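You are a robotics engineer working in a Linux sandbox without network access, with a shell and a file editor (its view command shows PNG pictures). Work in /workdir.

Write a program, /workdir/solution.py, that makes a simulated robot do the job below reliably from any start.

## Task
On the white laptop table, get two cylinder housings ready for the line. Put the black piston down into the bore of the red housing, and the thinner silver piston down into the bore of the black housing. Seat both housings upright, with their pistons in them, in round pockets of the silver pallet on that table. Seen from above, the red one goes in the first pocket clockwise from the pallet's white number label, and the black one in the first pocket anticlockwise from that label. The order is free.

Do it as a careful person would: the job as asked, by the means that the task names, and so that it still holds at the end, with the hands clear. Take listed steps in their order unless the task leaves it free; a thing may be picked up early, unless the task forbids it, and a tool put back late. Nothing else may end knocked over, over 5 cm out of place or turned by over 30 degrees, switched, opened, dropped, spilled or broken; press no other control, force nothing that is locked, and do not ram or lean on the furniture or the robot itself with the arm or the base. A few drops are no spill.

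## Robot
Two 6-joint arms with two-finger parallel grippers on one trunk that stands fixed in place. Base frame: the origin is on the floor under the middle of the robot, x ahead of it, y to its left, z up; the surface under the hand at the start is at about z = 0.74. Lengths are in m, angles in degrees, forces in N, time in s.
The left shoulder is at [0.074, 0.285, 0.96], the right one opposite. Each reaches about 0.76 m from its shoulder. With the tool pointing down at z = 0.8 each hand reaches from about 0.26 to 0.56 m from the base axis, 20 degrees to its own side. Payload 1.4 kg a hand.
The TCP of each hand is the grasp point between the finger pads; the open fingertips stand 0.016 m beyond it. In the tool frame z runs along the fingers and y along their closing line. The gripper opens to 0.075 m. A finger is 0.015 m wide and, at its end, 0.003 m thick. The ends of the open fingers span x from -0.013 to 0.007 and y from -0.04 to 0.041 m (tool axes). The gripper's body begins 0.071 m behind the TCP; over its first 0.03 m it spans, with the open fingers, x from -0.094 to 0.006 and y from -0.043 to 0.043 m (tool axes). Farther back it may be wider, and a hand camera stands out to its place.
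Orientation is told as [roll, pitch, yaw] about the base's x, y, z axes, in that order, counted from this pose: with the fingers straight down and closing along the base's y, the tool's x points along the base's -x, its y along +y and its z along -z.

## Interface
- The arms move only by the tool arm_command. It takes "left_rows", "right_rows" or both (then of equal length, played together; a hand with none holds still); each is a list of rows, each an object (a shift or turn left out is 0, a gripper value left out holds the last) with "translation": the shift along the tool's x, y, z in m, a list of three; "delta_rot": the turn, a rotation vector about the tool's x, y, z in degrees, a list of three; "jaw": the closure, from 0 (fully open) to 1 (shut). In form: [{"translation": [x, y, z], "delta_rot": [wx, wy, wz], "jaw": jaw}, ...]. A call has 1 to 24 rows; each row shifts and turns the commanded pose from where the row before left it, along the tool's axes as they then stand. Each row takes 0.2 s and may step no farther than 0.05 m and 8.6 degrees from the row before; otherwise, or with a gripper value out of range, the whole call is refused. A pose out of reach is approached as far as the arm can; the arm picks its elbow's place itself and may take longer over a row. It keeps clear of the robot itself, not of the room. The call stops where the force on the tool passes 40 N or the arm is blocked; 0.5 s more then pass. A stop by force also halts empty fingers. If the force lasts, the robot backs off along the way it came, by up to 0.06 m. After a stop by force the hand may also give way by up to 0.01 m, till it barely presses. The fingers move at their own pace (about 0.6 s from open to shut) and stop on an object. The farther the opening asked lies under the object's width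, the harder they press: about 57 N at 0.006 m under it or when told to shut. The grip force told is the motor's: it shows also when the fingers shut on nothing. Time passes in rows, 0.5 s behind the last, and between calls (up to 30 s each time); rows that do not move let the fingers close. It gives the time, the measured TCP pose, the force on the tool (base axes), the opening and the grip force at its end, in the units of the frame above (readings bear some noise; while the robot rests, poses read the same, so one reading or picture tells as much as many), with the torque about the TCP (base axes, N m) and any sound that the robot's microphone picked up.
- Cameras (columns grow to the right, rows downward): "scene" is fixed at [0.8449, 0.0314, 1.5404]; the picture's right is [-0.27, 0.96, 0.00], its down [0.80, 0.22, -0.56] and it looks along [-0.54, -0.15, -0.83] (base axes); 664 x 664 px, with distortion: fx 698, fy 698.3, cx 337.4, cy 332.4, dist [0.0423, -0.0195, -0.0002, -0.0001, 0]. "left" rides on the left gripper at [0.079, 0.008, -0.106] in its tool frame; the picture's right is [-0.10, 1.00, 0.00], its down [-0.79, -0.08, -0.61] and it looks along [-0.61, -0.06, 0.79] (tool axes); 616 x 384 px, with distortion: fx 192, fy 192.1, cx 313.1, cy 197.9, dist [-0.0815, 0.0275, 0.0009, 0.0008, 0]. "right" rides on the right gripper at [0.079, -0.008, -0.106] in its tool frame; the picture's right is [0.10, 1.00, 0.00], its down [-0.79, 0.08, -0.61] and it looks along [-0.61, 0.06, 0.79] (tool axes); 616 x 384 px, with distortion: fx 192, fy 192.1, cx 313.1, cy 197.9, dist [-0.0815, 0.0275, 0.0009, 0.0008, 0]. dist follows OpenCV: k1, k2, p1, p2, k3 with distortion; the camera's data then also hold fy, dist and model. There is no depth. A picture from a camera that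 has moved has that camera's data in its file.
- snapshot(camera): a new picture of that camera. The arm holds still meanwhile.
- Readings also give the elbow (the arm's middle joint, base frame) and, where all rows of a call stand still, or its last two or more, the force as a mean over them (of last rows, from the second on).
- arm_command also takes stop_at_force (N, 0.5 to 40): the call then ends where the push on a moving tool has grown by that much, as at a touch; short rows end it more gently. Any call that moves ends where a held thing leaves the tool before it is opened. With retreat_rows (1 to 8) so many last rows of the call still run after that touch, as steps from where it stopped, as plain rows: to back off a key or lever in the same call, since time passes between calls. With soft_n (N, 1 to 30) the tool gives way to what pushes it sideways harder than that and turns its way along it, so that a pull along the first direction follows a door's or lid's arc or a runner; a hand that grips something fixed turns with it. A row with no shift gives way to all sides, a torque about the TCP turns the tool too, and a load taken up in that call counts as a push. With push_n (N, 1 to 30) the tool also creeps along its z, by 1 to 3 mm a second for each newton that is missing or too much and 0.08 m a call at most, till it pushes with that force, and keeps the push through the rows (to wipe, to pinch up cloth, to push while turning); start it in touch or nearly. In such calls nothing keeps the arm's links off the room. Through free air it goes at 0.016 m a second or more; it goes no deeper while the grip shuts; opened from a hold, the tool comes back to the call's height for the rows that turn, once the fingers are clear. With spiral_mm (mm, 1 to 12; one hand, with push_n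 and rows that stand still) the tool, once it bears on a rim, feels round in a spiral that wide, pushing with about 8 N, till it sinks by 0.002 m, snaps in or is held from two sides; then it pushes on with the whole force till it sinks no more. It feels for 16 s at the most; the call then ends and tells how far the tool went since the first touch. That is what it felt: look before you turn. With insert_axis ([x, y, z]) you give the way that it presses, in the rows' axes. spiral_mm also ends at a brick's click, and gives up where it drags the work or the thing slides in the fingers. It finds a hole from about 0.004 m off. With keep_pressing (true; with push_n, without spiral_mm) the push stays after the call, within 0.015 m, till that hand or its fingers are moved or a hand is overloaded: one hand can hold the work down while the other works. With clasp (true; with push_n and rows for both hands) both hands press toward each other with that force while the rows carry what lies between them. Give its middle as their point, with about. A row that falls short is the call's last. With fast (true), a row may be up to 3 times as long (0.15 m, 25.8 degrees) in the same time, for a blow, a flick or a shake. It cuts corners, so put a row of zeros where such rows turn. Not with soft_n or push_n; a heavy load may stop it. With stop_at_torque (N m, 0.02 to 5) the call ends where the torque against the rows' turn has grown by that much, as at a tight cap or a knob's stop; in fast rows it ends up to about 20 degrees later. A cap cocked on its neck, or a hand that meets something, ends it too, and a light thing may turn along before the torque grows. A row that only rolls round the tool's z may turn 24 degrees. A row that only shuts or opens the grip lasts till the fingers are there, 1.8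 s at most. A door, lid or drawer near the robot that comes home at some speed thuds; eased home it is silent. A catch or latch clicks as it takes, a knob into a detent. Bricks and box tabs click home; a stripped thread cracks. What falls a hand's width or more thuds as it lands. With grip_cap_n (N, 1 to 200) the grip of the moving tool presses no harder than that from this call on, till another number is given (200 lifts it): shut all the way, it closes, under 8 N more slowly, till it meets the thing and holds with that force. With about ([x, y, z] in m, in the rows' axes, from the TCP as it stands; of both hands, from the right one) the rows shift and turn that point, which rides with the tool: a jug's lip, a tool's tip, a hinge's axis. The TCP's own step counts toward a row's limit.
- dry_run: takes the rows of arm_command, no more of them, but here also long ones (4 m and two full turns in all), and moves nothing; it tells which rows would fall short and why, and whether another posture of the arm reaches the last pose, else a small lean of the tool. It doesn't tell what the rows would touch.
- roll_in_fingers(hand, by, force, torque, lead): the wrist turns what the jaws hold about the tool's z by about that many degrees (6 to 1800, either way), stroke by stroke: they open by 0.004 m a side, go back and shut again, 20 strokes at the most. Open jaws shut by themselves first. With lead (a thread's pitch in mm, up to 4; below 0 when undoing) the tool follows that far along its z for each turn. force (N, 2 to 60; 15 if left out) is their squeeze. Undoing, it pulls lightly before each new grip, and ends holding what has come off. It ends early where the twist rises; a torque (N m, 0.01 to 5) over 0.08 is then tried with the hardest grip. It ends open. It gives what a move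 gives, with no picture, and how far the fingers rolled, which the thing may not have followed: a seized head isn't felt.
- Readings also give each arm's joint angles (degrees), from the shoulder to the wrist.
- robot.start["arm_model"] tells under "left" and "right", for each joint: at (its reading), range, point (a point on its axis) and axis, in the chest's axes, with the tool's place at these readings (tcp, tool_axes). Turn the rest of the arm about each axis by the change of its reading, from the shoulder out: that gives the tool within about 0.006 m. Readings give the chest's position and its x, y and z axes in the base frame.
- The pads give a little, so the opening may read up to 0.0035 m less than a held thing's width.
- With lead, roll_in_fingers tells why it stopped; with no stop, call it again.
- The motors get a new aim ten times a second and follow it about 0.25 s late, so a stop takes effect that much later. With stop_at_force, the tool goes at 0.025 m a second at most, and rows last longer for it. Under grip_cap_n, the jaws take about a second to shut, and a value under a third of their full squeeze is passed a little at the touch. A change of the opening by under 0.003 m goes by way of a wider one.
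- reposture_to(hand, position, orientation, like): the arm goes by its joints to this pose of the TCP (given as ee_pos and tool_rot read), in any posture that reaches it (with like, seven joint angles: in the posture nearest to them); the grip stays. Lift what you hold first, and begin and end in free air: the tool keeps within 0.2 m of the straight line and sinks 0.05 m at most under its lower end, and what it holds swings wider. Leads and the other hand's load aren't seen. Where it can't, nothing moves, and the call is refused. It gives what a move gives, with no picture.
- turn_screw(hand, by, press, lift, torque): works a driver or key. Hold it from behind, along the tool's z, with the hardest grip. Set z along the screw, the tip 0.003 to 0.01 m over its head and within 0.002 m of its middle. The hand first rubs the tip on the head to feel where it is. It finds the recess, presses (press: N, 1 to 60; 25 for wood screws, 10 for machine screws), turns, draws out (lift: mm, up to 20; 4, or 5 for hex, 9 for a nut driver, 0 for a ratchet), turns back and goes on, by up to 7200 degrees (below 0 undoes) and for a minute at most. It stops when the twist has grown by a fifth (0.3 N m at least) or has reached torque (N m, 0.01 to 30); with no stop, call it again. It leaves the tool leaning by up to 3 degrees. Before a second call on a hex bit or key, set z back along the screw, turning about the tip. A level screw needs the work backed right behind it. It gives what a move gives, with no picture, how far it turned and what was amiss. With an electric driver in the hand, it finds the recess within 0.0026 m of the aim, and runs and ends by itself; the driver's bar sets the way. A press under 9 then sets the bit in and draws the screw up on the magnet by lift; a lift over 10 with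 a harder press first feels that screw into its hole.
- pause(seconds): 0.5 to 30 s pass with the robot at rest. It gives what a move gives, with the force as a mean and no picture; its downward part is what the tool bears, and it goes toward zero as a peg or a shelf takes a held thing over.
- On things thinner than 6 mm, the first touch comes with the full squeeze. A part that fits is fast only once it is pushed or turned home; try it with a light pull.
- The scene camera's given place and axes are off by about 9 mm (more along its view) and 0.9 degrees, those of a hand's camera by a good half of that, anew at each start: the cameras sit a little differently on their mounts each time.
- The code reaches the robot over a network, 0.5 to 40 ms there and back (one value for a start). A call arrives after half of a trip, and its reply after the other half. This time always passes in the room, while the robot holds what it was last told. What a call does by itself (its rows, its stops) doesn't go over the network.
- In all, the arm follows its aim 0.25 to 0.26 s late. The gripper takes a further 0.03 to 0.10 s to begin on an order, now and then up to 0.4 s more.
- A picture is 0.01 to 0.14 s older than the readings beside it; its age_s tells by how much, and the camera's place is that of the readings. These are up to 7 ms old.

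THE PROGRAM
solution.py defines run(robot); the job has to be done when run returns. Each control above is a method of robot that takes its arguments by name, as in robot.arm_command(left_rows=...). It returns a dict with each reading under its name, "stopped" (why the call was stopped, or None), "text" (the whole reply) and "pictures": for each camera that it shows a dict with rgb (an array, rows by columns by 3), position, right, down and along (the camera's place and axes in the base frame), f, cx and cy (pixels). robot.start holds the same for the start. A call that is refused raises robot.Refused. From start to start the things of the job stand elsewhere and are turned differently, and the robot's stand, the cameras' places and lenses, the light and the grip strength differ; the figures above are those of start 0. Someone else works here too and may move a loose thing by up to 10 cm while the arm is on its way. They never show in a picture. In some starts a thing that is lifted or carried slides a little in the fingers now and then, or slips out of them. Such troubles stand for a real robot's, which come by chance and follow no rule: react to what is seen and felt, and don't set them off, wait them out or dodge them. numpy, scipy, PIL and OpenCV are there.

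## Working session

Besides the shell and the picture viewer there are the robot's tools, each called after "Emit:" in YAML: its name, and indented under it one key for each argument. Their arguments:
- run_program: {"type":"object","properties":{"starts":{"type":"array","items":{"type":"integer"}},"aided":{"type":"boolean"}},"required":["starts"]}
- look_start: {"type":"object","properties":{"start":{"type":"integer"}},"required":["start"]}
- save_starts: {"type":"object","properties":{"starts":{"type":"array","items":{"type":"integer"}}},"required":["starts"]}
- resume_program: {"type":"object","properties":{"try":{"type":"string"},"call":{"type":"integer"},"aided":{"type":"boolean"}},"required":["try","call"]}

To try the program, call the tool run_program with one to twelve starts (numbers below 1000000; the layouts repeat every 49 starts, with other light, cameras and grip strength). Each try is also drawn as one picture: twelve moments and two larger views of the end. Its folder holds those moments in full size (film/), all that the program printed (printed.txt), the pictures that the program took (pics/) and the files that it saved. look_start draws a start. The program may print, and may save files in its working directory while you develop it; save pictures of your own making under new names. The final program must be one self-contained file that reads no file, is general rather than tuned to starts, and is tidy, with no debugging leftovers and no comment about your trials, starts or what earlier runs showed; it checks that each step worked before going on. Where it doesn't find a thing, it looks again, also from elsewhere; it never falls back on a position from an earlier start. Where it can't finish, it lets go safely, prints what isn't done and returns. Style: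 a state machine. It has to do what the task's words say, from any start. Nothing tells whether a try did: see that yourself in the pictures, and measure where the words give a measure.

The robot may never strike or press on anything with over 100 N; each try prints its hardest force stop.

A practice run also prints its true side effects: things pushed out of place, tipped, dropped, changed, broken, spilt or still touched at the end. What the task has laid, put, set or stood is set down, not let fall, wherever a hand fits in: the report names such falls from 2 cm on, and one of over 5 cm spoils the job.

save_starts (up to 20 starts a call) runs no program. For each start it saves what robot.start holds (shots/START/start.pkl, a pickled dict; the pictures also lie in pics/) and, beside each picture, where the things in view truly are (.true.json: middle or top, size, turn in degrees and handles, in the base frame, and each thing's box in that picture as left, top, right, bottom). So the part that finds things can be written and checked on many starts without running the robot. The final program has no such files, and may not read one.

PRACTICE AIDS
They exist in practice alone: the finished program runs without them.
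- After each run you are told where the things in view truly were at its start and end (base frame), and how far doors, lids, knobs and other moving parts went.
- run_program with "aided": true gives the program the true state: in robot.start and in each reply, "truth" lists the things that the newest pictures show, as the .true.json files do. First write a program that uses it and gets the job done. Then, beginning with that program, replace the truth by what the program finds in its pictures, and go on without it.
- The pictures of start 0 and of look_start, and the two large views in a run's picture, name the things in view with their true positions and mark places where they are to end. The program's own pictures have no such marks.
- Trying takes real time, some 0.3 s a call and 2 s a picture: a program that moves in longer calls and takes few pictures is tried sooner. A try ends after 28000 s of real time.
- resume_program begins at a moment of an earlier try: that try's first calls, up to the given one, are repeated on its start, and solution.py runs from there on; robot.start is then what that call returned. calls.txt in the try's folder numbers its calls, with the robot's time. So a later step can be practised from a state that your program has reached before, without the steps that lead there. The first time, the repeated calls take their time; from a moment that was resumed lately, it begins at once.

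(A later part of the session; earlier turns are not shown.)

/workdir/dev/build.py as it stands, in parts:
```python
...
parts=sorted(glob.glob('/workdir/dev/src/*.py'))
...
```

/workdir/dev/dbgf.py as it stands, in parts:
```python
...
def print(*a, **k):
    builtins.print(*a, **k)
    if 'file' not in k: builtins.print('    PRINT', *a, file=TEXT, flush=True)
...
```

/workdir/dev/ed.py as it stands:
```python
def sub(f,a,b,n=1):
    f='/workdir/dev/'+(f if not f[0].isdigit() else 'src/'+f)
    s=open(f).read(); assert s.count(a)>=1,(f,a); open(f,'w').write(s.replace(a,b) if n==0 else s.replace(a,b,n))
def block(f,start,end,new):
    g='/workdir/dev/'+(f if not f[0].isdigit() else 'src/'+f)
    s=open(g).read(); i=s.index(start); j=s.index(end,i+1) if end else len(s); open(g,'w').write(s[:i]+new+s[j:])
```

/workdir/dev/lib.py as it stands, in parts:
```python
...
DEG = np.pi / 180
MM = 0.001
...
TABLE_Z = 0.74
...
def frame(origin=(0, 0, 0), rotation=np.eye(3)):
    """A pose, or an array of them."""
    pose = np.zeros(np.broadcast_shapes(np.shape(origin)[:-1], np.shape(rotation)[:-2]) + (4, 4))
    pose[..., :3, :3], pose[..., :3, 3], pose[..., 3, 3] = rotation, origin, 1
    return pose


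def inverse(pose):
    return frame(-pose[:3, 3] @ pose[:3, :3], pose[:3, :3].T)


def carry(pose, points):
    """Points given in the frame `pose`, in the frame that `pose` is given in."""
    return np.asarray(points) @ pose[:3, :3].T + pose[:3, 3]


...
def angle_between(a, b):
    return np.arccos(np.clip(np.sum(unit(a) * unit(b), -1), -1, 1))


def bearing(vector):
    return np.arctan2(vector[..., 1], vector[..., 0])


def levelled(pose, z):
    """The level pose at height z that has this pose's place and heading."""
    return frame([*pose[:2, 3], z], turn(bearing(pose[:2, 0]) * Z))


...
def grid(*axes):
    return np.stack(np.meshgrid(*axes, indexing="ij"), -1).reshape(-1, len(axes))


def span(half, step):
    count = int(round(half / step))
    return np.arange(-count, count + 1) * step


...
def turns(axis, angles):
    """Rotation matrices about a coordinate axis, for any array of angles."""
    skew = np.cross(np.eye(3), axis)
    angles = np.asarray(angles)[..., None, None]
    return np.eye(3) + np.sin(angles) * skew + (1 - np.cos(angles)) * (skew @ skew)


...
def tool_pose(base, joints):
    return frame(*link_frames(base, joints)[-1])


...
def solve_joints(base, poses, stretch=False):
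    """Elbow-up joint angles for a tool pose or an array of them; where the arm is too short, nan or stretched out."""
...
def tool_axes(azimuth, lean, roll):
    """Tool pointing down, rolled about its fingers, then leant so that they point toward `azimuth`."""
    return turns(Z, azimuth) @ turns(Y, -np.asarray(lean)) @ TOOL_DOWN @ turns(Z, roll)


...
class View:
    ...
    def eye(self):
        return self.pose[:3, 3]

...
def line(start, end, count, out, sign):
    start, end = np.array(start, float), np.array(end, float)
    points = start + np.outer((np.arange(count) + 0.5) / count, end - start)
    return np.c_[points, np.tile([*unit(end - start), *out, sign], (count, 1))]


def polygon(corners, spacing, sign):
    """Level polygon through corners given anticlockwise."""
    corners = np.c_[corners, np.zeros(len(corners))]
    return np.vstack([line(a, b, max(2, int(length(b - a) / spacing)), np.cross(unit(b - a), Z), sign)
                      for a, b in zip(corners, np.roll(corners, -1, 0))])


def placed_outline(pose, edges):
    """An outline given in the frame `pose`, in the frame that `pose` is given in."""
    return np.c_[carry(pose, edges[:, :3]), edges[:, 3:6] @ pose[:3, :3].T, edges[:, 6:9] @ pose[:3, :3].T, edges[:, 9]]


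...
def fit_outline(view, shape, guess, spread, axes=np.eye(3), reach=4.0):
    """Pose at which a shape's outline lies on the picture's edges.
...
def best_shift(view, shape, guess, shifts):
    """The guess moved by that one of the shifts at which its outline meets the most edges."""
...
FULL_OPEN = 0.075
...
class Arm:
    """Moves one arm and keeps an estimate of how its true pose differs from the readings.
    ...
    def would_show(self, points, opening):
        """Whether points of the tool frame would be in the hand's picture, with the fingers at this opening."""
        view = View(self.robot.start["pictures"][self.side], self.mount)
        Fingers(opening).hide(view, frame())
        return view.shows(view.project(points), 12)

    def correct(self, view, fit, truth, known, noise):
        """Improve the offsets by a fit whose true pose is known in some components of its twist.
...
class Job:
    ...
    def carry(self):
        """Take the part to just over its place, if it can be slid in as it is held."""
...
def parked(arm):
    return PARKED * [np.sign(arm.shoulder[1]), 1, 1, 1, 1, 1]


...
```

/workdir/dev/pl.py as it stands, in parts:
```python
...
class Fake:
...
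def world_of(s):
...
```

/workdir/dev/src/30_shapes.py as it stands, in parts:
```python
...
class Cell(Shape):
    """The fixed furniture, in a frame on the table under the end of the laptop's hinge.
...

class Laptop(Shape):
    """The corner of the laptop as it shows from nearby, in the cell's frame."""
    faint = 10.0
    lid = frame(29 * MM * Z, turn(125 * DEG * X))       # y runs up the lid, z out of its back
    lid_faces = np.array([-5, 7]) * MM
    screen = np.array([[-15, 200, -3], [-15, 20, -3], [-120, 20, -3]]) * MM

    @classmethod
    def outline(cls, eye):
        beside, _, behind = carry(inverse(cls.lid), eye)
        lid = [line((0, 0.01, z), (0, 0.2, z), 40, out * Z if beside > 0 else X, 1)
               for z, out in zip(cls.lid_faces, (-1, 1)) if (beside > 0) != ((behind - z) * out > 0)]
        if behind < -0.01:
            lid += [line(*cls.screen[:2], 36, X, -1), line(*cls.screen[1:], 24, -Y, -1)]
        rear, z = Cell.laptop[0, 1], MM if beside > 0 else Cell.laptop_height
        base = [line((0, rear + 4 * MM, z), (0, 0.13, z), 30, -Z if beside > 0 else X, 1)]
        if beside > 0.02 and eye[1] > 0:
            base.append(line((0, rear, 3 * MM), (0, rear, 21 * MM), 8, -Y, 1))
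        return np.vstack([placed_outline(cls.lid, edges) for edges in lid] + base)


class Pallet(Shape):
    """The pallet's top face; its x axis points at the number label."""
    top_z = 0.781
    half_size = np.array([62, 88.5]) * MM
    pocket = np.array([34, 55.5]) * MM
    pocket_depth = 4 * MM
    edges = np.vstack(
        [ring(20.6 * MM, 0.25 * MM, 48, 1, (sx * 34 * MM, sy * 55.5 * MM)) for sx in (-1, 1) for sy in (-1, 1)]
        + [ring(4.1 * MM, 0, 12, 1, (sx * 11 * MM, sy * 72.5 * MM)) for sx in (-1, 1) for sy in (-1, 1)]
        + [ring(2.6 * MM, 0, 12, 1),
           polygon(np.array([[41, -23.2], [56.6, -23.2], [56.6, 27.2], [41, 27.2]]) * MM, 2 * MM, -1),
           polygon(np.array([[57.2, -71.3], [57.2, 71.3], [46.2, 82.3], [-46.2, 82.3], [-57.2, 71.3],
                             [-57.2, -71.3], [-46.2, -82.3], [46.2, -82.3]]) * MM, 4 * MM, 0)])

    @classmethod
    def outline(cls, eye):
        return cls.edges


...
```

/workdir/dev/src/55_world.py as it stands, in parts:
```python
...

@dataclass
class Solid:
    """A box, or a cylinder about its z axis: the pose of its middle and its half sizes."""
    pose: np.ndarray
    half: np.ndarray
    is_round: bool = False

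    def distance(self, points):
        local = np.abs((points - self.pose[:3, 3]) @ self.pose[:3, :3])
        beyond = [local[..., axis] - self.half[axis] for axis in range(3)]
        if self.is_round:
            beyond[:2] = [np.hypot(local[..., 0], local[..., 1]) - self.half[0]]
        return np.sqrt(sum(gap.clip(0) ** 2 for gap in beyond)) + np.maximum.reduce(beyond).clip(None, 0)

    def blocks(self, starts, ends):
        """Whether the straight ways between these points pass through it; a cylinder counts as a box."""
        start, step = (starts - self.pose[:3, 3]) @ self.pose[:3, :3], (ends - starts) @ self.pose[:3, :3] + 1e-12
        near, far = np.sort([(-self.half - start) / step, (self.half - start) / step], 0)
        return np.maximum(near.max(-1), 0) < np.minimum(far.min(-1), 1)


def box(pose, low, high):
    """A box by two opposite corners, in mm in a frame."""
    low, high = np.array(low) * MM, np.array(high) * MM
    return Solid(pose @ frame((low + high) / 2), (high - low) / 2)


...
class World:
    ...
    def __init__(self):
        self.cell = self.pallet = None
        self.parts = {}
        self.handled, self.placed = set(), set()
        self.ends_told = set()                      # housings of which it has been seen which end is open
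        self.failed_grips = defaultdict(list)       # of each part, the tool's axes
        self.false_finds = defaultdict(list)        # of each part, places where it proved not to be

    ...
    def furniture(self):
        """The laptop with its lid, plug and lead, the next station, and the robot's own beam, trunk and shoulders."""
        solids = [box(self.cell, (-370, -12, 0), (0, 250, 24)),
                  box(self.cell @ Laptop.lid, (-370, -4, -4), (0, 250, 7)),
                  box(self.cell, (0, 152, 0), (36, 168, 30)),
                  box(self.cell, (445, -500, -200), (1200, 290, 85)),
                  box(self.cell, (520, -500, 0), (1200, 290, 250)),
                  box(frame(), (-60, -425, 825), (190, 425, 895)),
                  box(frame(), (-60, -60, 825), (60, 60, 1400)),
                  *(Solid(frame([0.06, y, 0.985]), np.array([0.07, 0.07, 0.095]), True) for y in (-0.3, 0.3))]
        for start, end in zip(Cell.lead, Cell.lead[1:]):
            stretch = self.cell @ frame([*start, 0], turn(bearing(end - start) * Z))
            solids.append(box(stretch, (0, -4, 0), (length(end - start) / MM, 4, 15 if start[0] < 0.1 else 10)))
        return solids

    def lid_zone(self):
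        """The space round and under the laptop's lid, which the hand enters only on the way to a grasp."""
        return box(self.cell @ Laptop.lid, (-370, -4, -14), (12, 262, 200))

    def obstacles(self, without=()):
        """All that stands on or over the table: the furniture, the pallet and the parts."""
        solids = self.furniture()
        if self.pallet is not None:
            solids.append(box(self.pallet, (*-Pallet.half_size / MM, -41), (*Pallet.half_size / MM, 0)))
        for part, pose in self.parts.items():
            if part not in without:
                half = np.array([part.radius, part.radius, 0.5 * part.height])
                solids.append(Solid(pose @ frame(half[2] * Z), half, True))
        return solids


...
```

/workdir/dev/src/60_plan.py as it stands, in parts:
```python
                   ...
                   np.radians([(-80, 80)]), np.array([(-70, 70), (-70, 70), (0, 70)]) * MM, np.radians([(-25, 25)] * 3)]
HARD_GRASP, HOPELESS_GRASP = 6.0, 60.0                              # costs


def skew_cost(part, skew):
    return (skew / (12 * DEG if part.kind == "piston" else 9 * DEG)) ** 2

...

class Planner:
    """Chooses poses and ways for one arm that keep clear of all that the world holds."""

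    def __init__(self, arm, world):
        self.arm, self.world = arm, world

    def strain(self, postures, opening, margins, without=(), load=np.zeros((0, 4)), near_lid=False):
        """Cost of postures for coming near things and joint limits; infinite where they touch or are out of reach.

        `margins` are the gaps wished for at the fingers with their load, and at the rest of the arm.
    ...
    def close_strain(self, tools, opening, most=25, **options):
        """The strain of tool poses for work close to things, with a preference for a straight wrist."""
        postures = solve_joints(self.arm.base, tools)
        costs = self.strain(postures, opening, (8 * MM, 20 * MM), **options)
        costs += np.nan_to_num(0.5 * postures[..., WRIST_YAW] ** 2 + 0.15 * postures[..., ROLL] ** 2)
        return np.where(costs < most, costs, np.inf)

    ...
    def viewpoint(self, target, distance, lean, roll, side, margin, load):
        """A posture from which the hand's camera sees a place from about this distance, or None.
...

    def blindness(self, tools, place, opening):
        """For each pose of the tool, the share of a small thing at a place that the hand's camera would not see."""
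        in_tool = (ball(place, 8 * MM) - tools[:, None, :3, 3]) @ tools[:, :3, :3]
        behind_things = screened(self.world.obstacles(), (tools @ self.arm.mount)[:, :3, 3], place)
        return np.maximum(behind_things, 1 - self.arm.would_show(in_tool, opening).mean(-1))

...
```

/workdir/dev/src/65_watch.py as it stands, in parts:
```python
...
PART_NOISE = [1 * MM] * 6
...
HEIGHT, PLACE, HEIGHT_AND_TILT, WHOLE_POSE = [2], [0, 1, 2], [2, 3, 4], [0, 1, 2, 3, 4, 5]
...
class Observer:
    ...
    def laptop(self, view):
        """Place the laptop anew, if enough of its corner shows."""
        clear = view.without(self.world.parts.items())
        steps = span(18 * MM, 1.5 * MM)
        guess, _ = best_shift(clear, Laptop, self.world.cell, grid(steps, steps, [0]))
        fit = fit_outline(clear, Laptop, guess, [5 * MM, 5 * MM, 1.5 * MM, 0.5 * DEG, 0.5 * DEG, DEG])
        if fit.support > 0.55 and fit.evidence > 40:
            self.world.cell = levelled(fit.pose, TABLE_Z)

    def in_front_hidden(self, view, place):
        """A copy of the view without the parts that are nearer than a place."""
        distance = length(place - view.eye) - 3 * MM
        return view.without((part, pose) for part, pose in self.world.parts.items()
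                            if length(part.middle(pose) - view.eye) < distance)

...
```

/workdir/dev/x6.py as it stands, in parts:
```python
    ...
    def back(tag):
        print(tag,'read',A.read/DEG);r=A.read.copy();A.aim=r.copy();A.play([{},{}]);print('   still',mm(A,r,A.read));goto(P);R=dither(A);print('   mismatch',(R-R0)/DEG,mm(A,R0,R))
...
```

View /tmp/a.png

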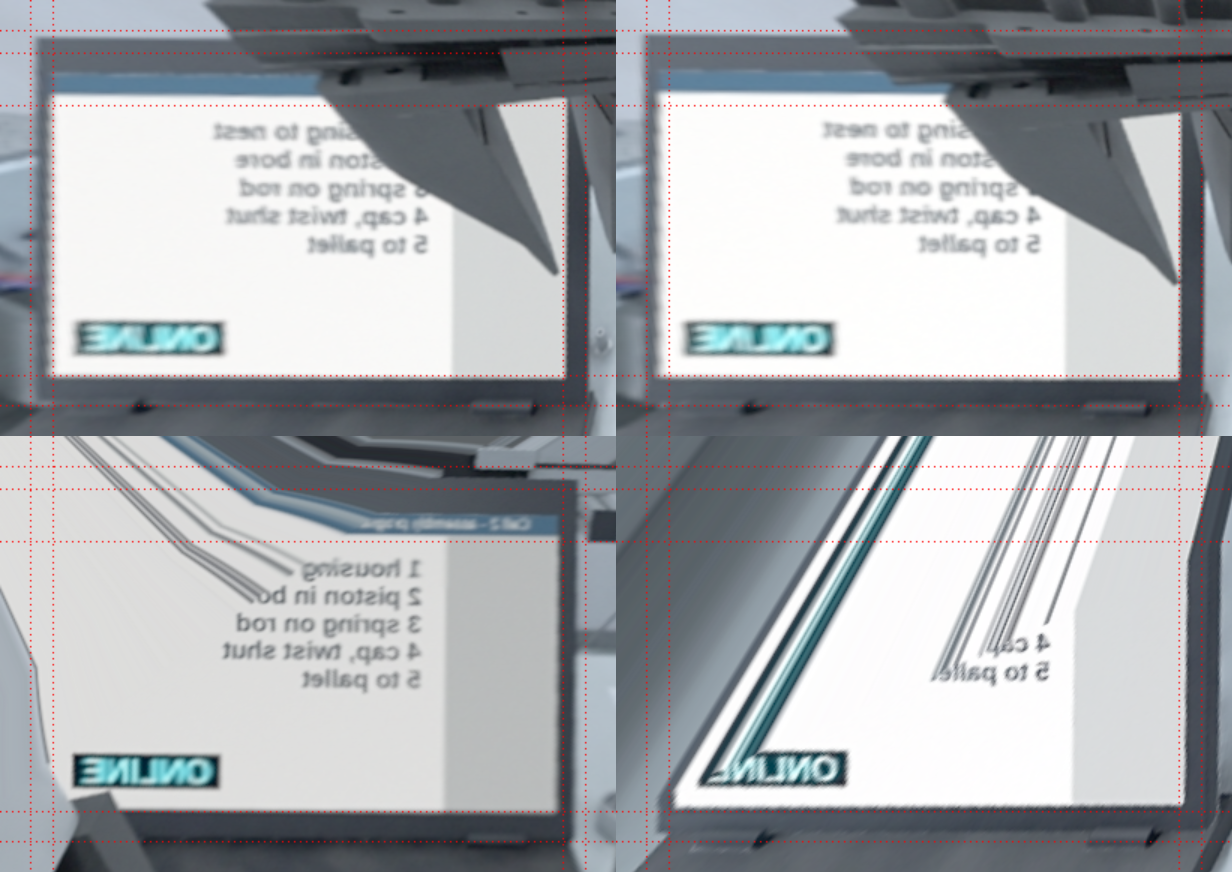

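```bash
cd /workdir/dev; grep -n "Laptop" src/*.py | grep -v "^src/30"; cat > /tmp/e.py <<'EOF'
from ed import *
block('30_shapes.py','class Laptop(Shape):','class Pallet(Shape):','''class Screen(Shape):
    """The white part of the laptop's screen, in the frame of the lid: y runs up the lid, z out of its back."""
    faint = 10.0
    edges = placed_outline(frame(-3 * MM * Z),
                           polygon(np.array([[-355, 20], [-15, 20], [-15, 208], [-355, 208]]) * MM, 5 * MM, -1))

    @classmethod
    def outline(cls, eye):
        return cls.edges


@dataclass
class Laptop(Shape):
    """The corner of the laptop as it shows from nearby, in the cell's frame."""
    angle: float = 125 * DEG                            # by which the lid is open
    faint = 10.0
    hinge = 29 * MM * Z
    lid_faces = np.array([-5, 7]) * MM

    @property
    def lid(self):
        return frame(self.hinge, turns(X, self.angle))

    def outline(self, eye):
        beside, _, behind = carry(inverse(self.lid), eye)
        lid = [line((0, 0.01, z), (0, 0.2, z), 40, out * Z if beside > 0 else X, 1)
               for z, out in zip(self.lid_faces, (-1, 1)) if (beside > 0) != ((behind - z) * out > 0)]
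        if behind < -0.01:
            lid.append(Screen.edges[(Screen.edges[:, 0] > -0.12) & (Screen.edges[:, 1] < 0.2)])
        rear, z = Cell.laptop[0, 1], MM if beside > 0 else Cell.laptop_height
        base = [line((0, rear + 4 * MM, z), (0, 0.13, z), 30, -Z if beside > 0 else X, 1)]
        if beside > 0.02 and eye[1] > 0:
            base.append(line((0, rear, 3 * MM), (0, rear, 21 * MM), 8, -Y, 1))
        return np.vstack([placed_outline(self.lid, edges) for edges in lid] + base)


''')
sub('55_world.py','''        self.parts = {}
''','''        self.laptop = Laptop()
        self.parts = {}
''')
sub('55_world.py','''        """The laptop with its lid, plug and lead, the next station, and the robot's own beam, trunk and shoulders."""
        solids = [box(self.cell, (-370, -12, 0), (0, 250, 24)),
                  box(self.cell @ Laptop.lid, (-370, -4, -4), (0, 250, 7)),
''','''        """The laptop's base, plug and lead, the next station, and the robot's own beam, trunk and shoulders."""
        solids = [box(self.cell, (-370, -12, 0), (0, 250, 24)),
''')
sub('55_world.py','''        return box(self.cell @ Laptop.lid, (-370, -4, -14), (12, 262, 200))
''','''        overhangs = self.laptop.angle > 100 * DEG
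        return box(self.cell @ self.laptop.lid, (-370, -4, -14), (12, 262, 200 if overhangs else 14))
''')
sub('55_world.py','''        solids = self.furniture()
''','''        solids = self.furniture()
        if Screen not in without:
            solids.append(box(self.cell @ self.laptop.lid, (-370, -4, -4), (0, 250, 7)))
''')
sub('55_world.py','''the furniture, the pallet and the parts."""''','''the furniture, the laptop's lid, the pallet and the parts."""''')
sub('65_watch.py','''best_shift(clear, Laptop, self.world.cell''','''best_shift(clear, self.world.laptop, self.world.cell''')
sub('65_watch.py','''        fit = fit_outline(clear, Laptop, guess, [5 * MM, 5 * MM, 1.5 * MM, 0.5 * DEG, 0.5 * DEG, DEG])
''','''        fit = fit_outline(clear, self.world.laptop, guess, [5 * MM, 5 * MM, 1.5 * MM, 0.5 * DEG, 0.5 * DEG, DEG])
''')
sub('65_watch.py','''    def in_front_hidden(self''','''    def lid(self, view, angles):
        """Whether the laptop's screen shows near one of these angles of the lid; if so, the laptop is placed anew."""
        world, steps = self.world, span(18 * MM, 3 * MM)
        shifts = grid(steps, steps, span(6 * MM, 6 * MM))
        starts = sorted((best_shift(view, Screen, lid, shifts) for lid in world.cell @ Laptop(angles).lid),
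                        key=lambda start: -start[1])
        fit = max((fit_outline(view, Screen, guess, [5 * MM] * 3 + [1.5 * DEG] * 3) for guess, _ in starts[:3]),
                  key=lambda fit: fit.evidence)
        if fit.support < 0.6 or fit.seen < 0.3:
            return False
        lid = self.arm.correct(view, fit, world.cell @ world.laptop.lid, HEIGHT, PART_NOISE)
        world.cell = levelled(lid, TABLE_Z)
        world.laptop = Laptop(angle_between(lid[:3, 1], world.cell[:3, 1]))
        return True

    def in_front_hidden(self''')
sub('60_plan.py','''HARD_GRASP, HOPELESS_GRASP = 6.0, 60.0                              # costs
''','''HARD_GRASP, HOPELESS_GRASP = 6.0, 60.0                              # costs
# The open fingers straddle the top of the laptop's lid. The far pad draws it forward and the near fingertip pushes
# it back: for each way, the point of the tool and the point of the lid that touch.
LID_TOUCHES = {-1: np.array([(0, 37.5, -6), (0, 246, 7)]) * MM, 1: np.array([(0, -37.5, 16), (0, 228, -5)]) * MM}
''')
sub('60_plan.py','''class Planner:
''','''@dataclass
class Stroke:
    axes: np.ndarray            # of the tool in the cell's frame, while the lid is upright
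    on_tool: np.ndarray
    on_lid: np.ndarray

    def tool(self, cell, angle, clear=0.0):
        """The tool's pose for an angle of the lid, with which it turns a little; `clear` draws it back."""
        axes = turns(X, 0.3 * (angle - 90 * DEG)) @ self.axes
        touch = carry(Laptop(angle).lid, self.on_lid)
        return cell @ frame(touch - np.einsum("...ij,...j", axes, self.on_tool + clear * Z), axes)

    def angle(self, cell, tool):
        """The angle of the lid if the finger bears on it."""
        touch = carry(inverse(cell) @ tool, self.on_tool) - Laptop.hinge
        return bearing(touch[1:]) - bearing(self.on_lid[1:])


class Planner:
''')
sub('60_plan.py','''    def blindness(self''','''    def stroke(self, goal):
        """The best way to swing the laptop's lid to an angle, or None."""
        start = self.world.laptop.angle
        way = np.sign(goal - start)
        along, leans, sides = grid(np.arange(-330, -20, 20) * MM, np.arange(15, 46, 3) * DEG, [-1, 1]).T
        on_tool, on_lid = LID_TOUCHES[way]
        strokes = Stroke(tool_axes(-90 * DEG, leans, sides * 90 * DEG), on_tool + np.outer(sides - 1, on_tool * Y),
                         on_lid + np.outer(along, X))
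        tools = [strokes.tool(self.world.cell, angle, clear)
                 for angle in np.linspace(start - way * 4 * DEG, goal, 5) for clear in (0, 60 * MM)]
        costs = self.close_strain(np.array(tools), FULL_OPEN, without=[Screen], near_lid=True).max(0) + 10 * leans ** 2
        best = costs.argmin()
        if np.isfinite(costs[best]):
            return Stroke(strokes.axes[best], strokes.on_tool[best], strokes.on_lid[best])
        return None

    def blindness(self''')
EOF
PYTHONPATH=.:$PYTHONPATH python /tmp/e.py; python build.py --lib; cat > q3.py <<'EOF'
from pl import *
np.set_printoptions(precision=1,suppress=True,linewidth=200)
for s in (5,17,1,13,19,7,0,38):
    W=world_of(s);R=Fake(s);A=Arm(R,'left' if s==38 else 'right');A.calibrated=True;A.width=.075
    print(s,'shoulder in cell',carry(inverse(W.cell),A.base)/MM)
    for a,b in ((125,78),(78,125)):
        W.laptop=Laptop(a*DEG);P=Planner(A,W);S=P.stroke(b*DEG)
        if S is None: print('  none');continue
        o=f'  {a} x {S.on_lid[0]/MM:.0f} on_tool {S.on_tool/MM} '
        for ang in (a,b):
            T=S.tool(W.cell,ang*DEG);o+=f' | lean {np.arccos(-T[2,2])/DEG:.0f} finger-y {(inverse(W.cell)@T)[1,:3]@S.on_tool/MM:.0f} q {solve_joints(A.base,T)/DEG} chk {S.angle(W.cell,T)/DEG:.0f}'
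        print(o)
        o=f'     parked strain {P.strain(parked(A)[None],.024,(.02,.03))}'
        for x,lean in ((-60,50),(-120,50)):
            tgt=carry(W.cell@W.laptop.lid,[x*MM,.11,0]);q=P.viewpoint(tgt,.26,lean*DEG,0,0,.02,np.zeros((0,4)))
            if q is None: o+=' | none';continue
            T=tool_pose(A.base,q);eye=carry(inverse(W.cell@W.laptop.lid),(T@A.mount)[:3,3])
            o+=f' | eye {eye/MM} seen {A.would_show(carry(inverse(T)@W.cell@W.laptop.lid,Screen.edges[:,:3]),.075).mean():.2f} q {(q/DEG).round()}'
        print(o)
EOF
python q3.py
```

```text
src/55_world.py:83:                  box(self.cell @ Laptop.lid, (-370, -4, -4), (0, 250, 7)),
src/55_world.py:97:        return box(self.cell @ Laptop.lid, (-370, -4, -14), (12, 262, 200))
src/65_watch.py:74:        guess, _ = best_shift(clear, Laptop, self.world.cell, grid(steps, steps, [0]))
src/65_watch.py:75:        fit = fit_outline(clear, Laptop, guess, [5 * MM, 5 * MM, 1.5 * MM, 0.5 * DEG, 0.5 * DEG, DEG])
5 shoulder in cell [-232.4  365.6  220. ]
  125 x -210 on_tool [ 0.  37.5 -6. ]  | lean 16 finger-y -34 q [-49.9  31.6  73.2  58.8  -0.8  87.3] chk 125 | lean 31 finger-y -29 q [-52.9 -22.5 128.6  43.5  -3.   84.9] chk 78
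     parked strain [0.] | eye [-150.1   60.4 -238.8] seen 0.57 q [-23. -14. 136.   8.   1.   1.] | eye [-181.3   54.9 -246.6] seen 0.80 q [-30. -18. 139.   9.   1.   1.]
  78 x -230 on_tool [  0.  -37.5  16. ]  | lean 40 finger-y 19 q [-57.4 -19.7 122.5  38.1  -6.6  81.9] chk 78 | lean 25 finger-y 27 q [-52.3  33.8  63.8  56.9  -2.3  85.2] chk 125
     parked strain [0.] | eye [-164.4  267.5 -178.6] seen 0.58 q [-18. -29. 136.  28.   2.   2.] | eye [-192.4  270.3 -191.5] seen 0.81 q [-26. -35. 139.  31.   2.   2.]
17 shoulder in cell [-230.7  316.1  220. ]
  125 x -230 on_tool [ 0.  37.5 -6. ]  | lean 13 finger-y -35 q [-53.3  22.9  84.9  58.8  -1.5  83.8] chk 125 | lean 28 finger-y -30 q [-61.8 -30.8 131.2  52.9  -6.8  76.9] chk 78
     parked strain [0.] | eye [-155.3   84.4 -240.5] seen 0.55 q [-21. -20. 135.  20.   1.   1.] | eye [-185.1   78.  -249.7] seen 0.77 q [-29. -25. 138.  22.   1.   1.]
  78 x -250 on_tool [ 0.  37.5 16. ]  | lean 34 finger-y 22 q [-39.7 -26.  123.4  49.2   4.  -83.9] chk 78 | lean 19 finger-y 30 q [-43.6  27.5  72.1  61.    1.1 -86.8] chk 125
     parked strain [0.] | eye [-120.9  271.  -194.9] seen 0.67 q [  2. -35. 138.  37.  23.  25.] | eye [ -80.9  253.7 -213.1] seen 0.92 q [ 13. -28. 136.  49.  46.  59.]
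1 shoulder in cell [-228.2  265.9  220. ]
  125 x -110 on_tool [  0.  -37.5  -6. ]  | lean 10 finger-y -36 q [-21.9  22.   85.1  63.4   4.4 -65.3] chk 125 | lean 25 finger-y -32 q [  6.3 -19.8 122.6  61.9  19.5 -39.3] chk 78
     parked strain [0.] | eye [-160.7  109.1 -239.7] seen 0.53 q [-18. -26. 134.  32.   1.   2.] | eye [-189.1  101.6 -250.5] seen 0.77 q [-26. -32. 137.  35.   2.   2.]
  78 x -210 on_tool [  0.  -37.5  16. ]  | lean 31 finger-y 24 q [-56.5 -34.3 126.   58.1  -4.8  81.8] chk 78 | lean 16 finger-y 31 q [-50.9  18.7  84.   60.9  -1.1  86.3] chk 125
     parked strain [0.] | eye [ -79.7  254.2 -215.4] seen 0.91 q [ 31. -30. 137.  54.  47.  65.] | eye [ -94.8  254.1 -214.9] seen 0.93 q [ 28. -33. 137.  65.  49.  76.]
13 shoulder in cell [-182.3  368.   220. ]
  125 x -210 on_tool [  0.  -37.5  -6. ]  | lean 16 finger-y -34 q [-44.8  32.1  72.3  59.1   0.6 -87.9] chk 125 | lean 31 finger-y -29 q [-42.6 -22.1 128.3  43.2   2.3 -86.2] chk 78
     parked strain [0.] | eye [-125.9   55.6 -245.6] seen 0.62 q [-29. -17. 139.   9.   1.   1.] | eye [-153.2   74.  -255.3] seen 0.81 q [-37. -15. 132.  18.   1.   1.]
  78 x -170 on_tool [  0.  -37.5  16. ]  | lean 40 finger-y 19 q [-54.9 -19.6 122.5  37.8  -5.   83.9] chk 78 | lean 25 finger-y 27 q [-51.   34.3  63.1  57.2  -1.7  86.4] chk 125
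     parked strain [0.] | eye [-137.5  269.9 -189.8] seen 0.63 q [-25. -34. 138.  30.   2.   2.] | eye [-100.7  272.5 -202. ] seen 0.93 q [-19. -32. 137.  35.  23.  25.]
19 shoulder in cell [-282.6  364.5  220. ]
  125 x -310 on_tool [  0.  -37.5  -6. ]  | lean 16 finger-y -34 q [-44.8  31.3  73.7  58.6   0.6 -87.9] chk 125 | lean 31 finger-y -29 q [-42.4 -22.9 128.8  43.6   2.3 -86. ] chk 78
     parked strain [0.] | eye [-171.5   66.  -230.7] seen 0.54 q [-18.  -9. 132.   7.   1.   1.] | eye [-205.9   59.4 -240.1] seen 0.75 q [-25. -15. 137.   8.   1.   1.]
  78 x -290 on_tool [ 0.  37.5 16. ]  | lean 40 finger-y 19 q [-37.7 -20.2 122.8  38.1   5.9 -82.8] chk 78 | lean 25 finger-y 27 q [-42.3  33.4  64.5  56.7   2.  -85.8] chk 125
     parked strain [0.] | eye [-135.   251.9 -204.5] seen 0.64 q [  2. -23. 137.  20.  23.  21.] | eye [-219.8  268.  -180.8] seen 0.63 q [-19. -30. 137.  28.   2.   2.]
7 shoulder in cell [-280.2  314.4  220. ]
  125 x -290 on_tool [  0.  -37.5  -6. ]  | lean 13 finger-y -35 q [-42.   22.3  85.7  58.5   1.2 -85.1] chk 125 | lean 28 finger-y -30 q [-35.1 -31.8 131.6  53.1   5.5 -79.4] chk 78
     parked strain [0.] | eye [-177.    90.8 -231.4] seen 0.53 q [-15. -15. 132.  18.   1.   1.] | eye [-210.7   83.2 -242.2] seen 0.74 q [-22. -22. 136.  21.   2.   2.]
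  78 x -270 on_tool [  0.  -37.5  16. ]  | lean 34 finger-y 22 q [-57.  -26.  123.3  49.5  -5.5  81.7] chk 78 | lean 19 finger-y 30 q [-51.7  27.2  72.5  60.9  -1.6  85.6] chk 125
     parked strain [0.] | eye [-147.2  269.2 -186.2] seen 0.62 q [  7. -28. 135.  33.  22.  24.] | eye [-175.3  271.3 -196.3] seen 0.91 q [  2. -36. 138.  39.  24.  27.]
0 shoulder in cell [-180.5  317.1  220. ]
  125 x -190 on_tool [  0.  -37.5  -6. ]  | lean 13 finger-y -35 q [-41.9  22.9  84.9  58.8   1.2 -85.1] chk 125 | lean 28 finger-y -30 q [-35.2 -31.2 131.3  52.7   5.4 -79.5] chk 78
     parked strain [0.] | eye [-130.2   78.9 -248.4] seen 0.60 q [-27. -24. 138.  22.   1.   1.] | eye [-156.5   74.3 -254.9] seen 0.80 q [-36. -28. 140.  24.   2.   2.]
  78 x -170 on_tool [  0.  -37.5  16. ]  | lean 34 finger-y 22 q [-56.7 -25.4 123.   49.2  -5.4  81.9] chk 78 | lean 19 finger-y 30 q [-51.6  27.9  71.4  61.2  -1.5  85.7] chk 125
     parked strain [0.] | eye [ -88.   289.4 -186.1] seen 0.84 q [ -7. -34. 133.  45.  20.  26.] | eye [ -43.8  251.8 -204.2] seen 0.92 q [  6. -30. 137.  53.  47.  63.]
38 shoulder in cell [507.3 430.6 220. ]
  none
  none
```

```bash
cd /workdir/dev; ls; wc -l src/*.py
```

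```text
bak
brief.sh
build.py
cam.py
cells.pkl
common.py
crop.py
d1.py
d2.py
d3.py
d4.py
d5.py
d6.py
d7.py
dbg.py
dbgf.py
ds.py
e1.py
e2.py
e3.py
e4.py
e5.py
e6.py
ed.py
f1.py
f2.py
f3.py
f4.py
f5.py
f6.py
f7.py
false0.pkl
false1.pkl
finger.npy
fingfit.pkl
fit0.py
flow.sh
force.py
force2.py
g1.py
g10.py
g11.py
g12.py
g13.py
g14.py
g15.py
g16.py
g2.py
g3.py
g4.py
g5.py
g6.py
g7.py
g8.py
g9.py
h1.py
h2.py
h3.py
h4.py
hs.py
k1.py
kin.py
l1.py
l2.py
l3.py
lay.py
lib.py
lidm.py
lint.py
lp1.py
lp2.py
lp3.py
lp4.py
mounts.pkl
moves.py
mv.py
n1.py
n2.py
n3.py
o0.txt
o1.txt
p1.py
p2.py
p3.py
p4.py
palavg.npy
palavg.py
pl.py
plot.py
ps.py
ps2.py
ps3.py
push.py
q1.py
q2.py
q3.py
r1.py
r2.py
r3.py
r4.py
r5.py
r6.py
reach.py
seated.pkl
seg.sh
shove.py
sim.py
slides.sh
sp0.py
sp1.py
sp2.py
sp3.py
sp4.py
sp5.py
sp6.py
sp7.py
sp8.py
sq.py
sq2.py
sq3.py
sq4.py
src
st.py
summ.py
t1.pkl
t1.py
t2.pkl
t2.py
t3.py
t4.py
t5.py
tt.py
u1.py
u2.py
u3.py
u4.py
u5.py
v1.py
v2.py
v3.py
viz.py
w1.py
w2.py
w3.py
w4.py
x1.py
x2.py
x3.py
x4.py
x5.py
x6.py
xlib.py
   113 src/00_head.py
    77 src/10_kinematics.py
   188 src/20_edges.py
   293 src/30_shapes.py
   208 src/40_arm.py
   173 src/50_find.py
   121 src/55_world.py
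   380 src/60_plan.py
   205 src/65_watch.py
   508 src/70_job.py
  2266 total
```

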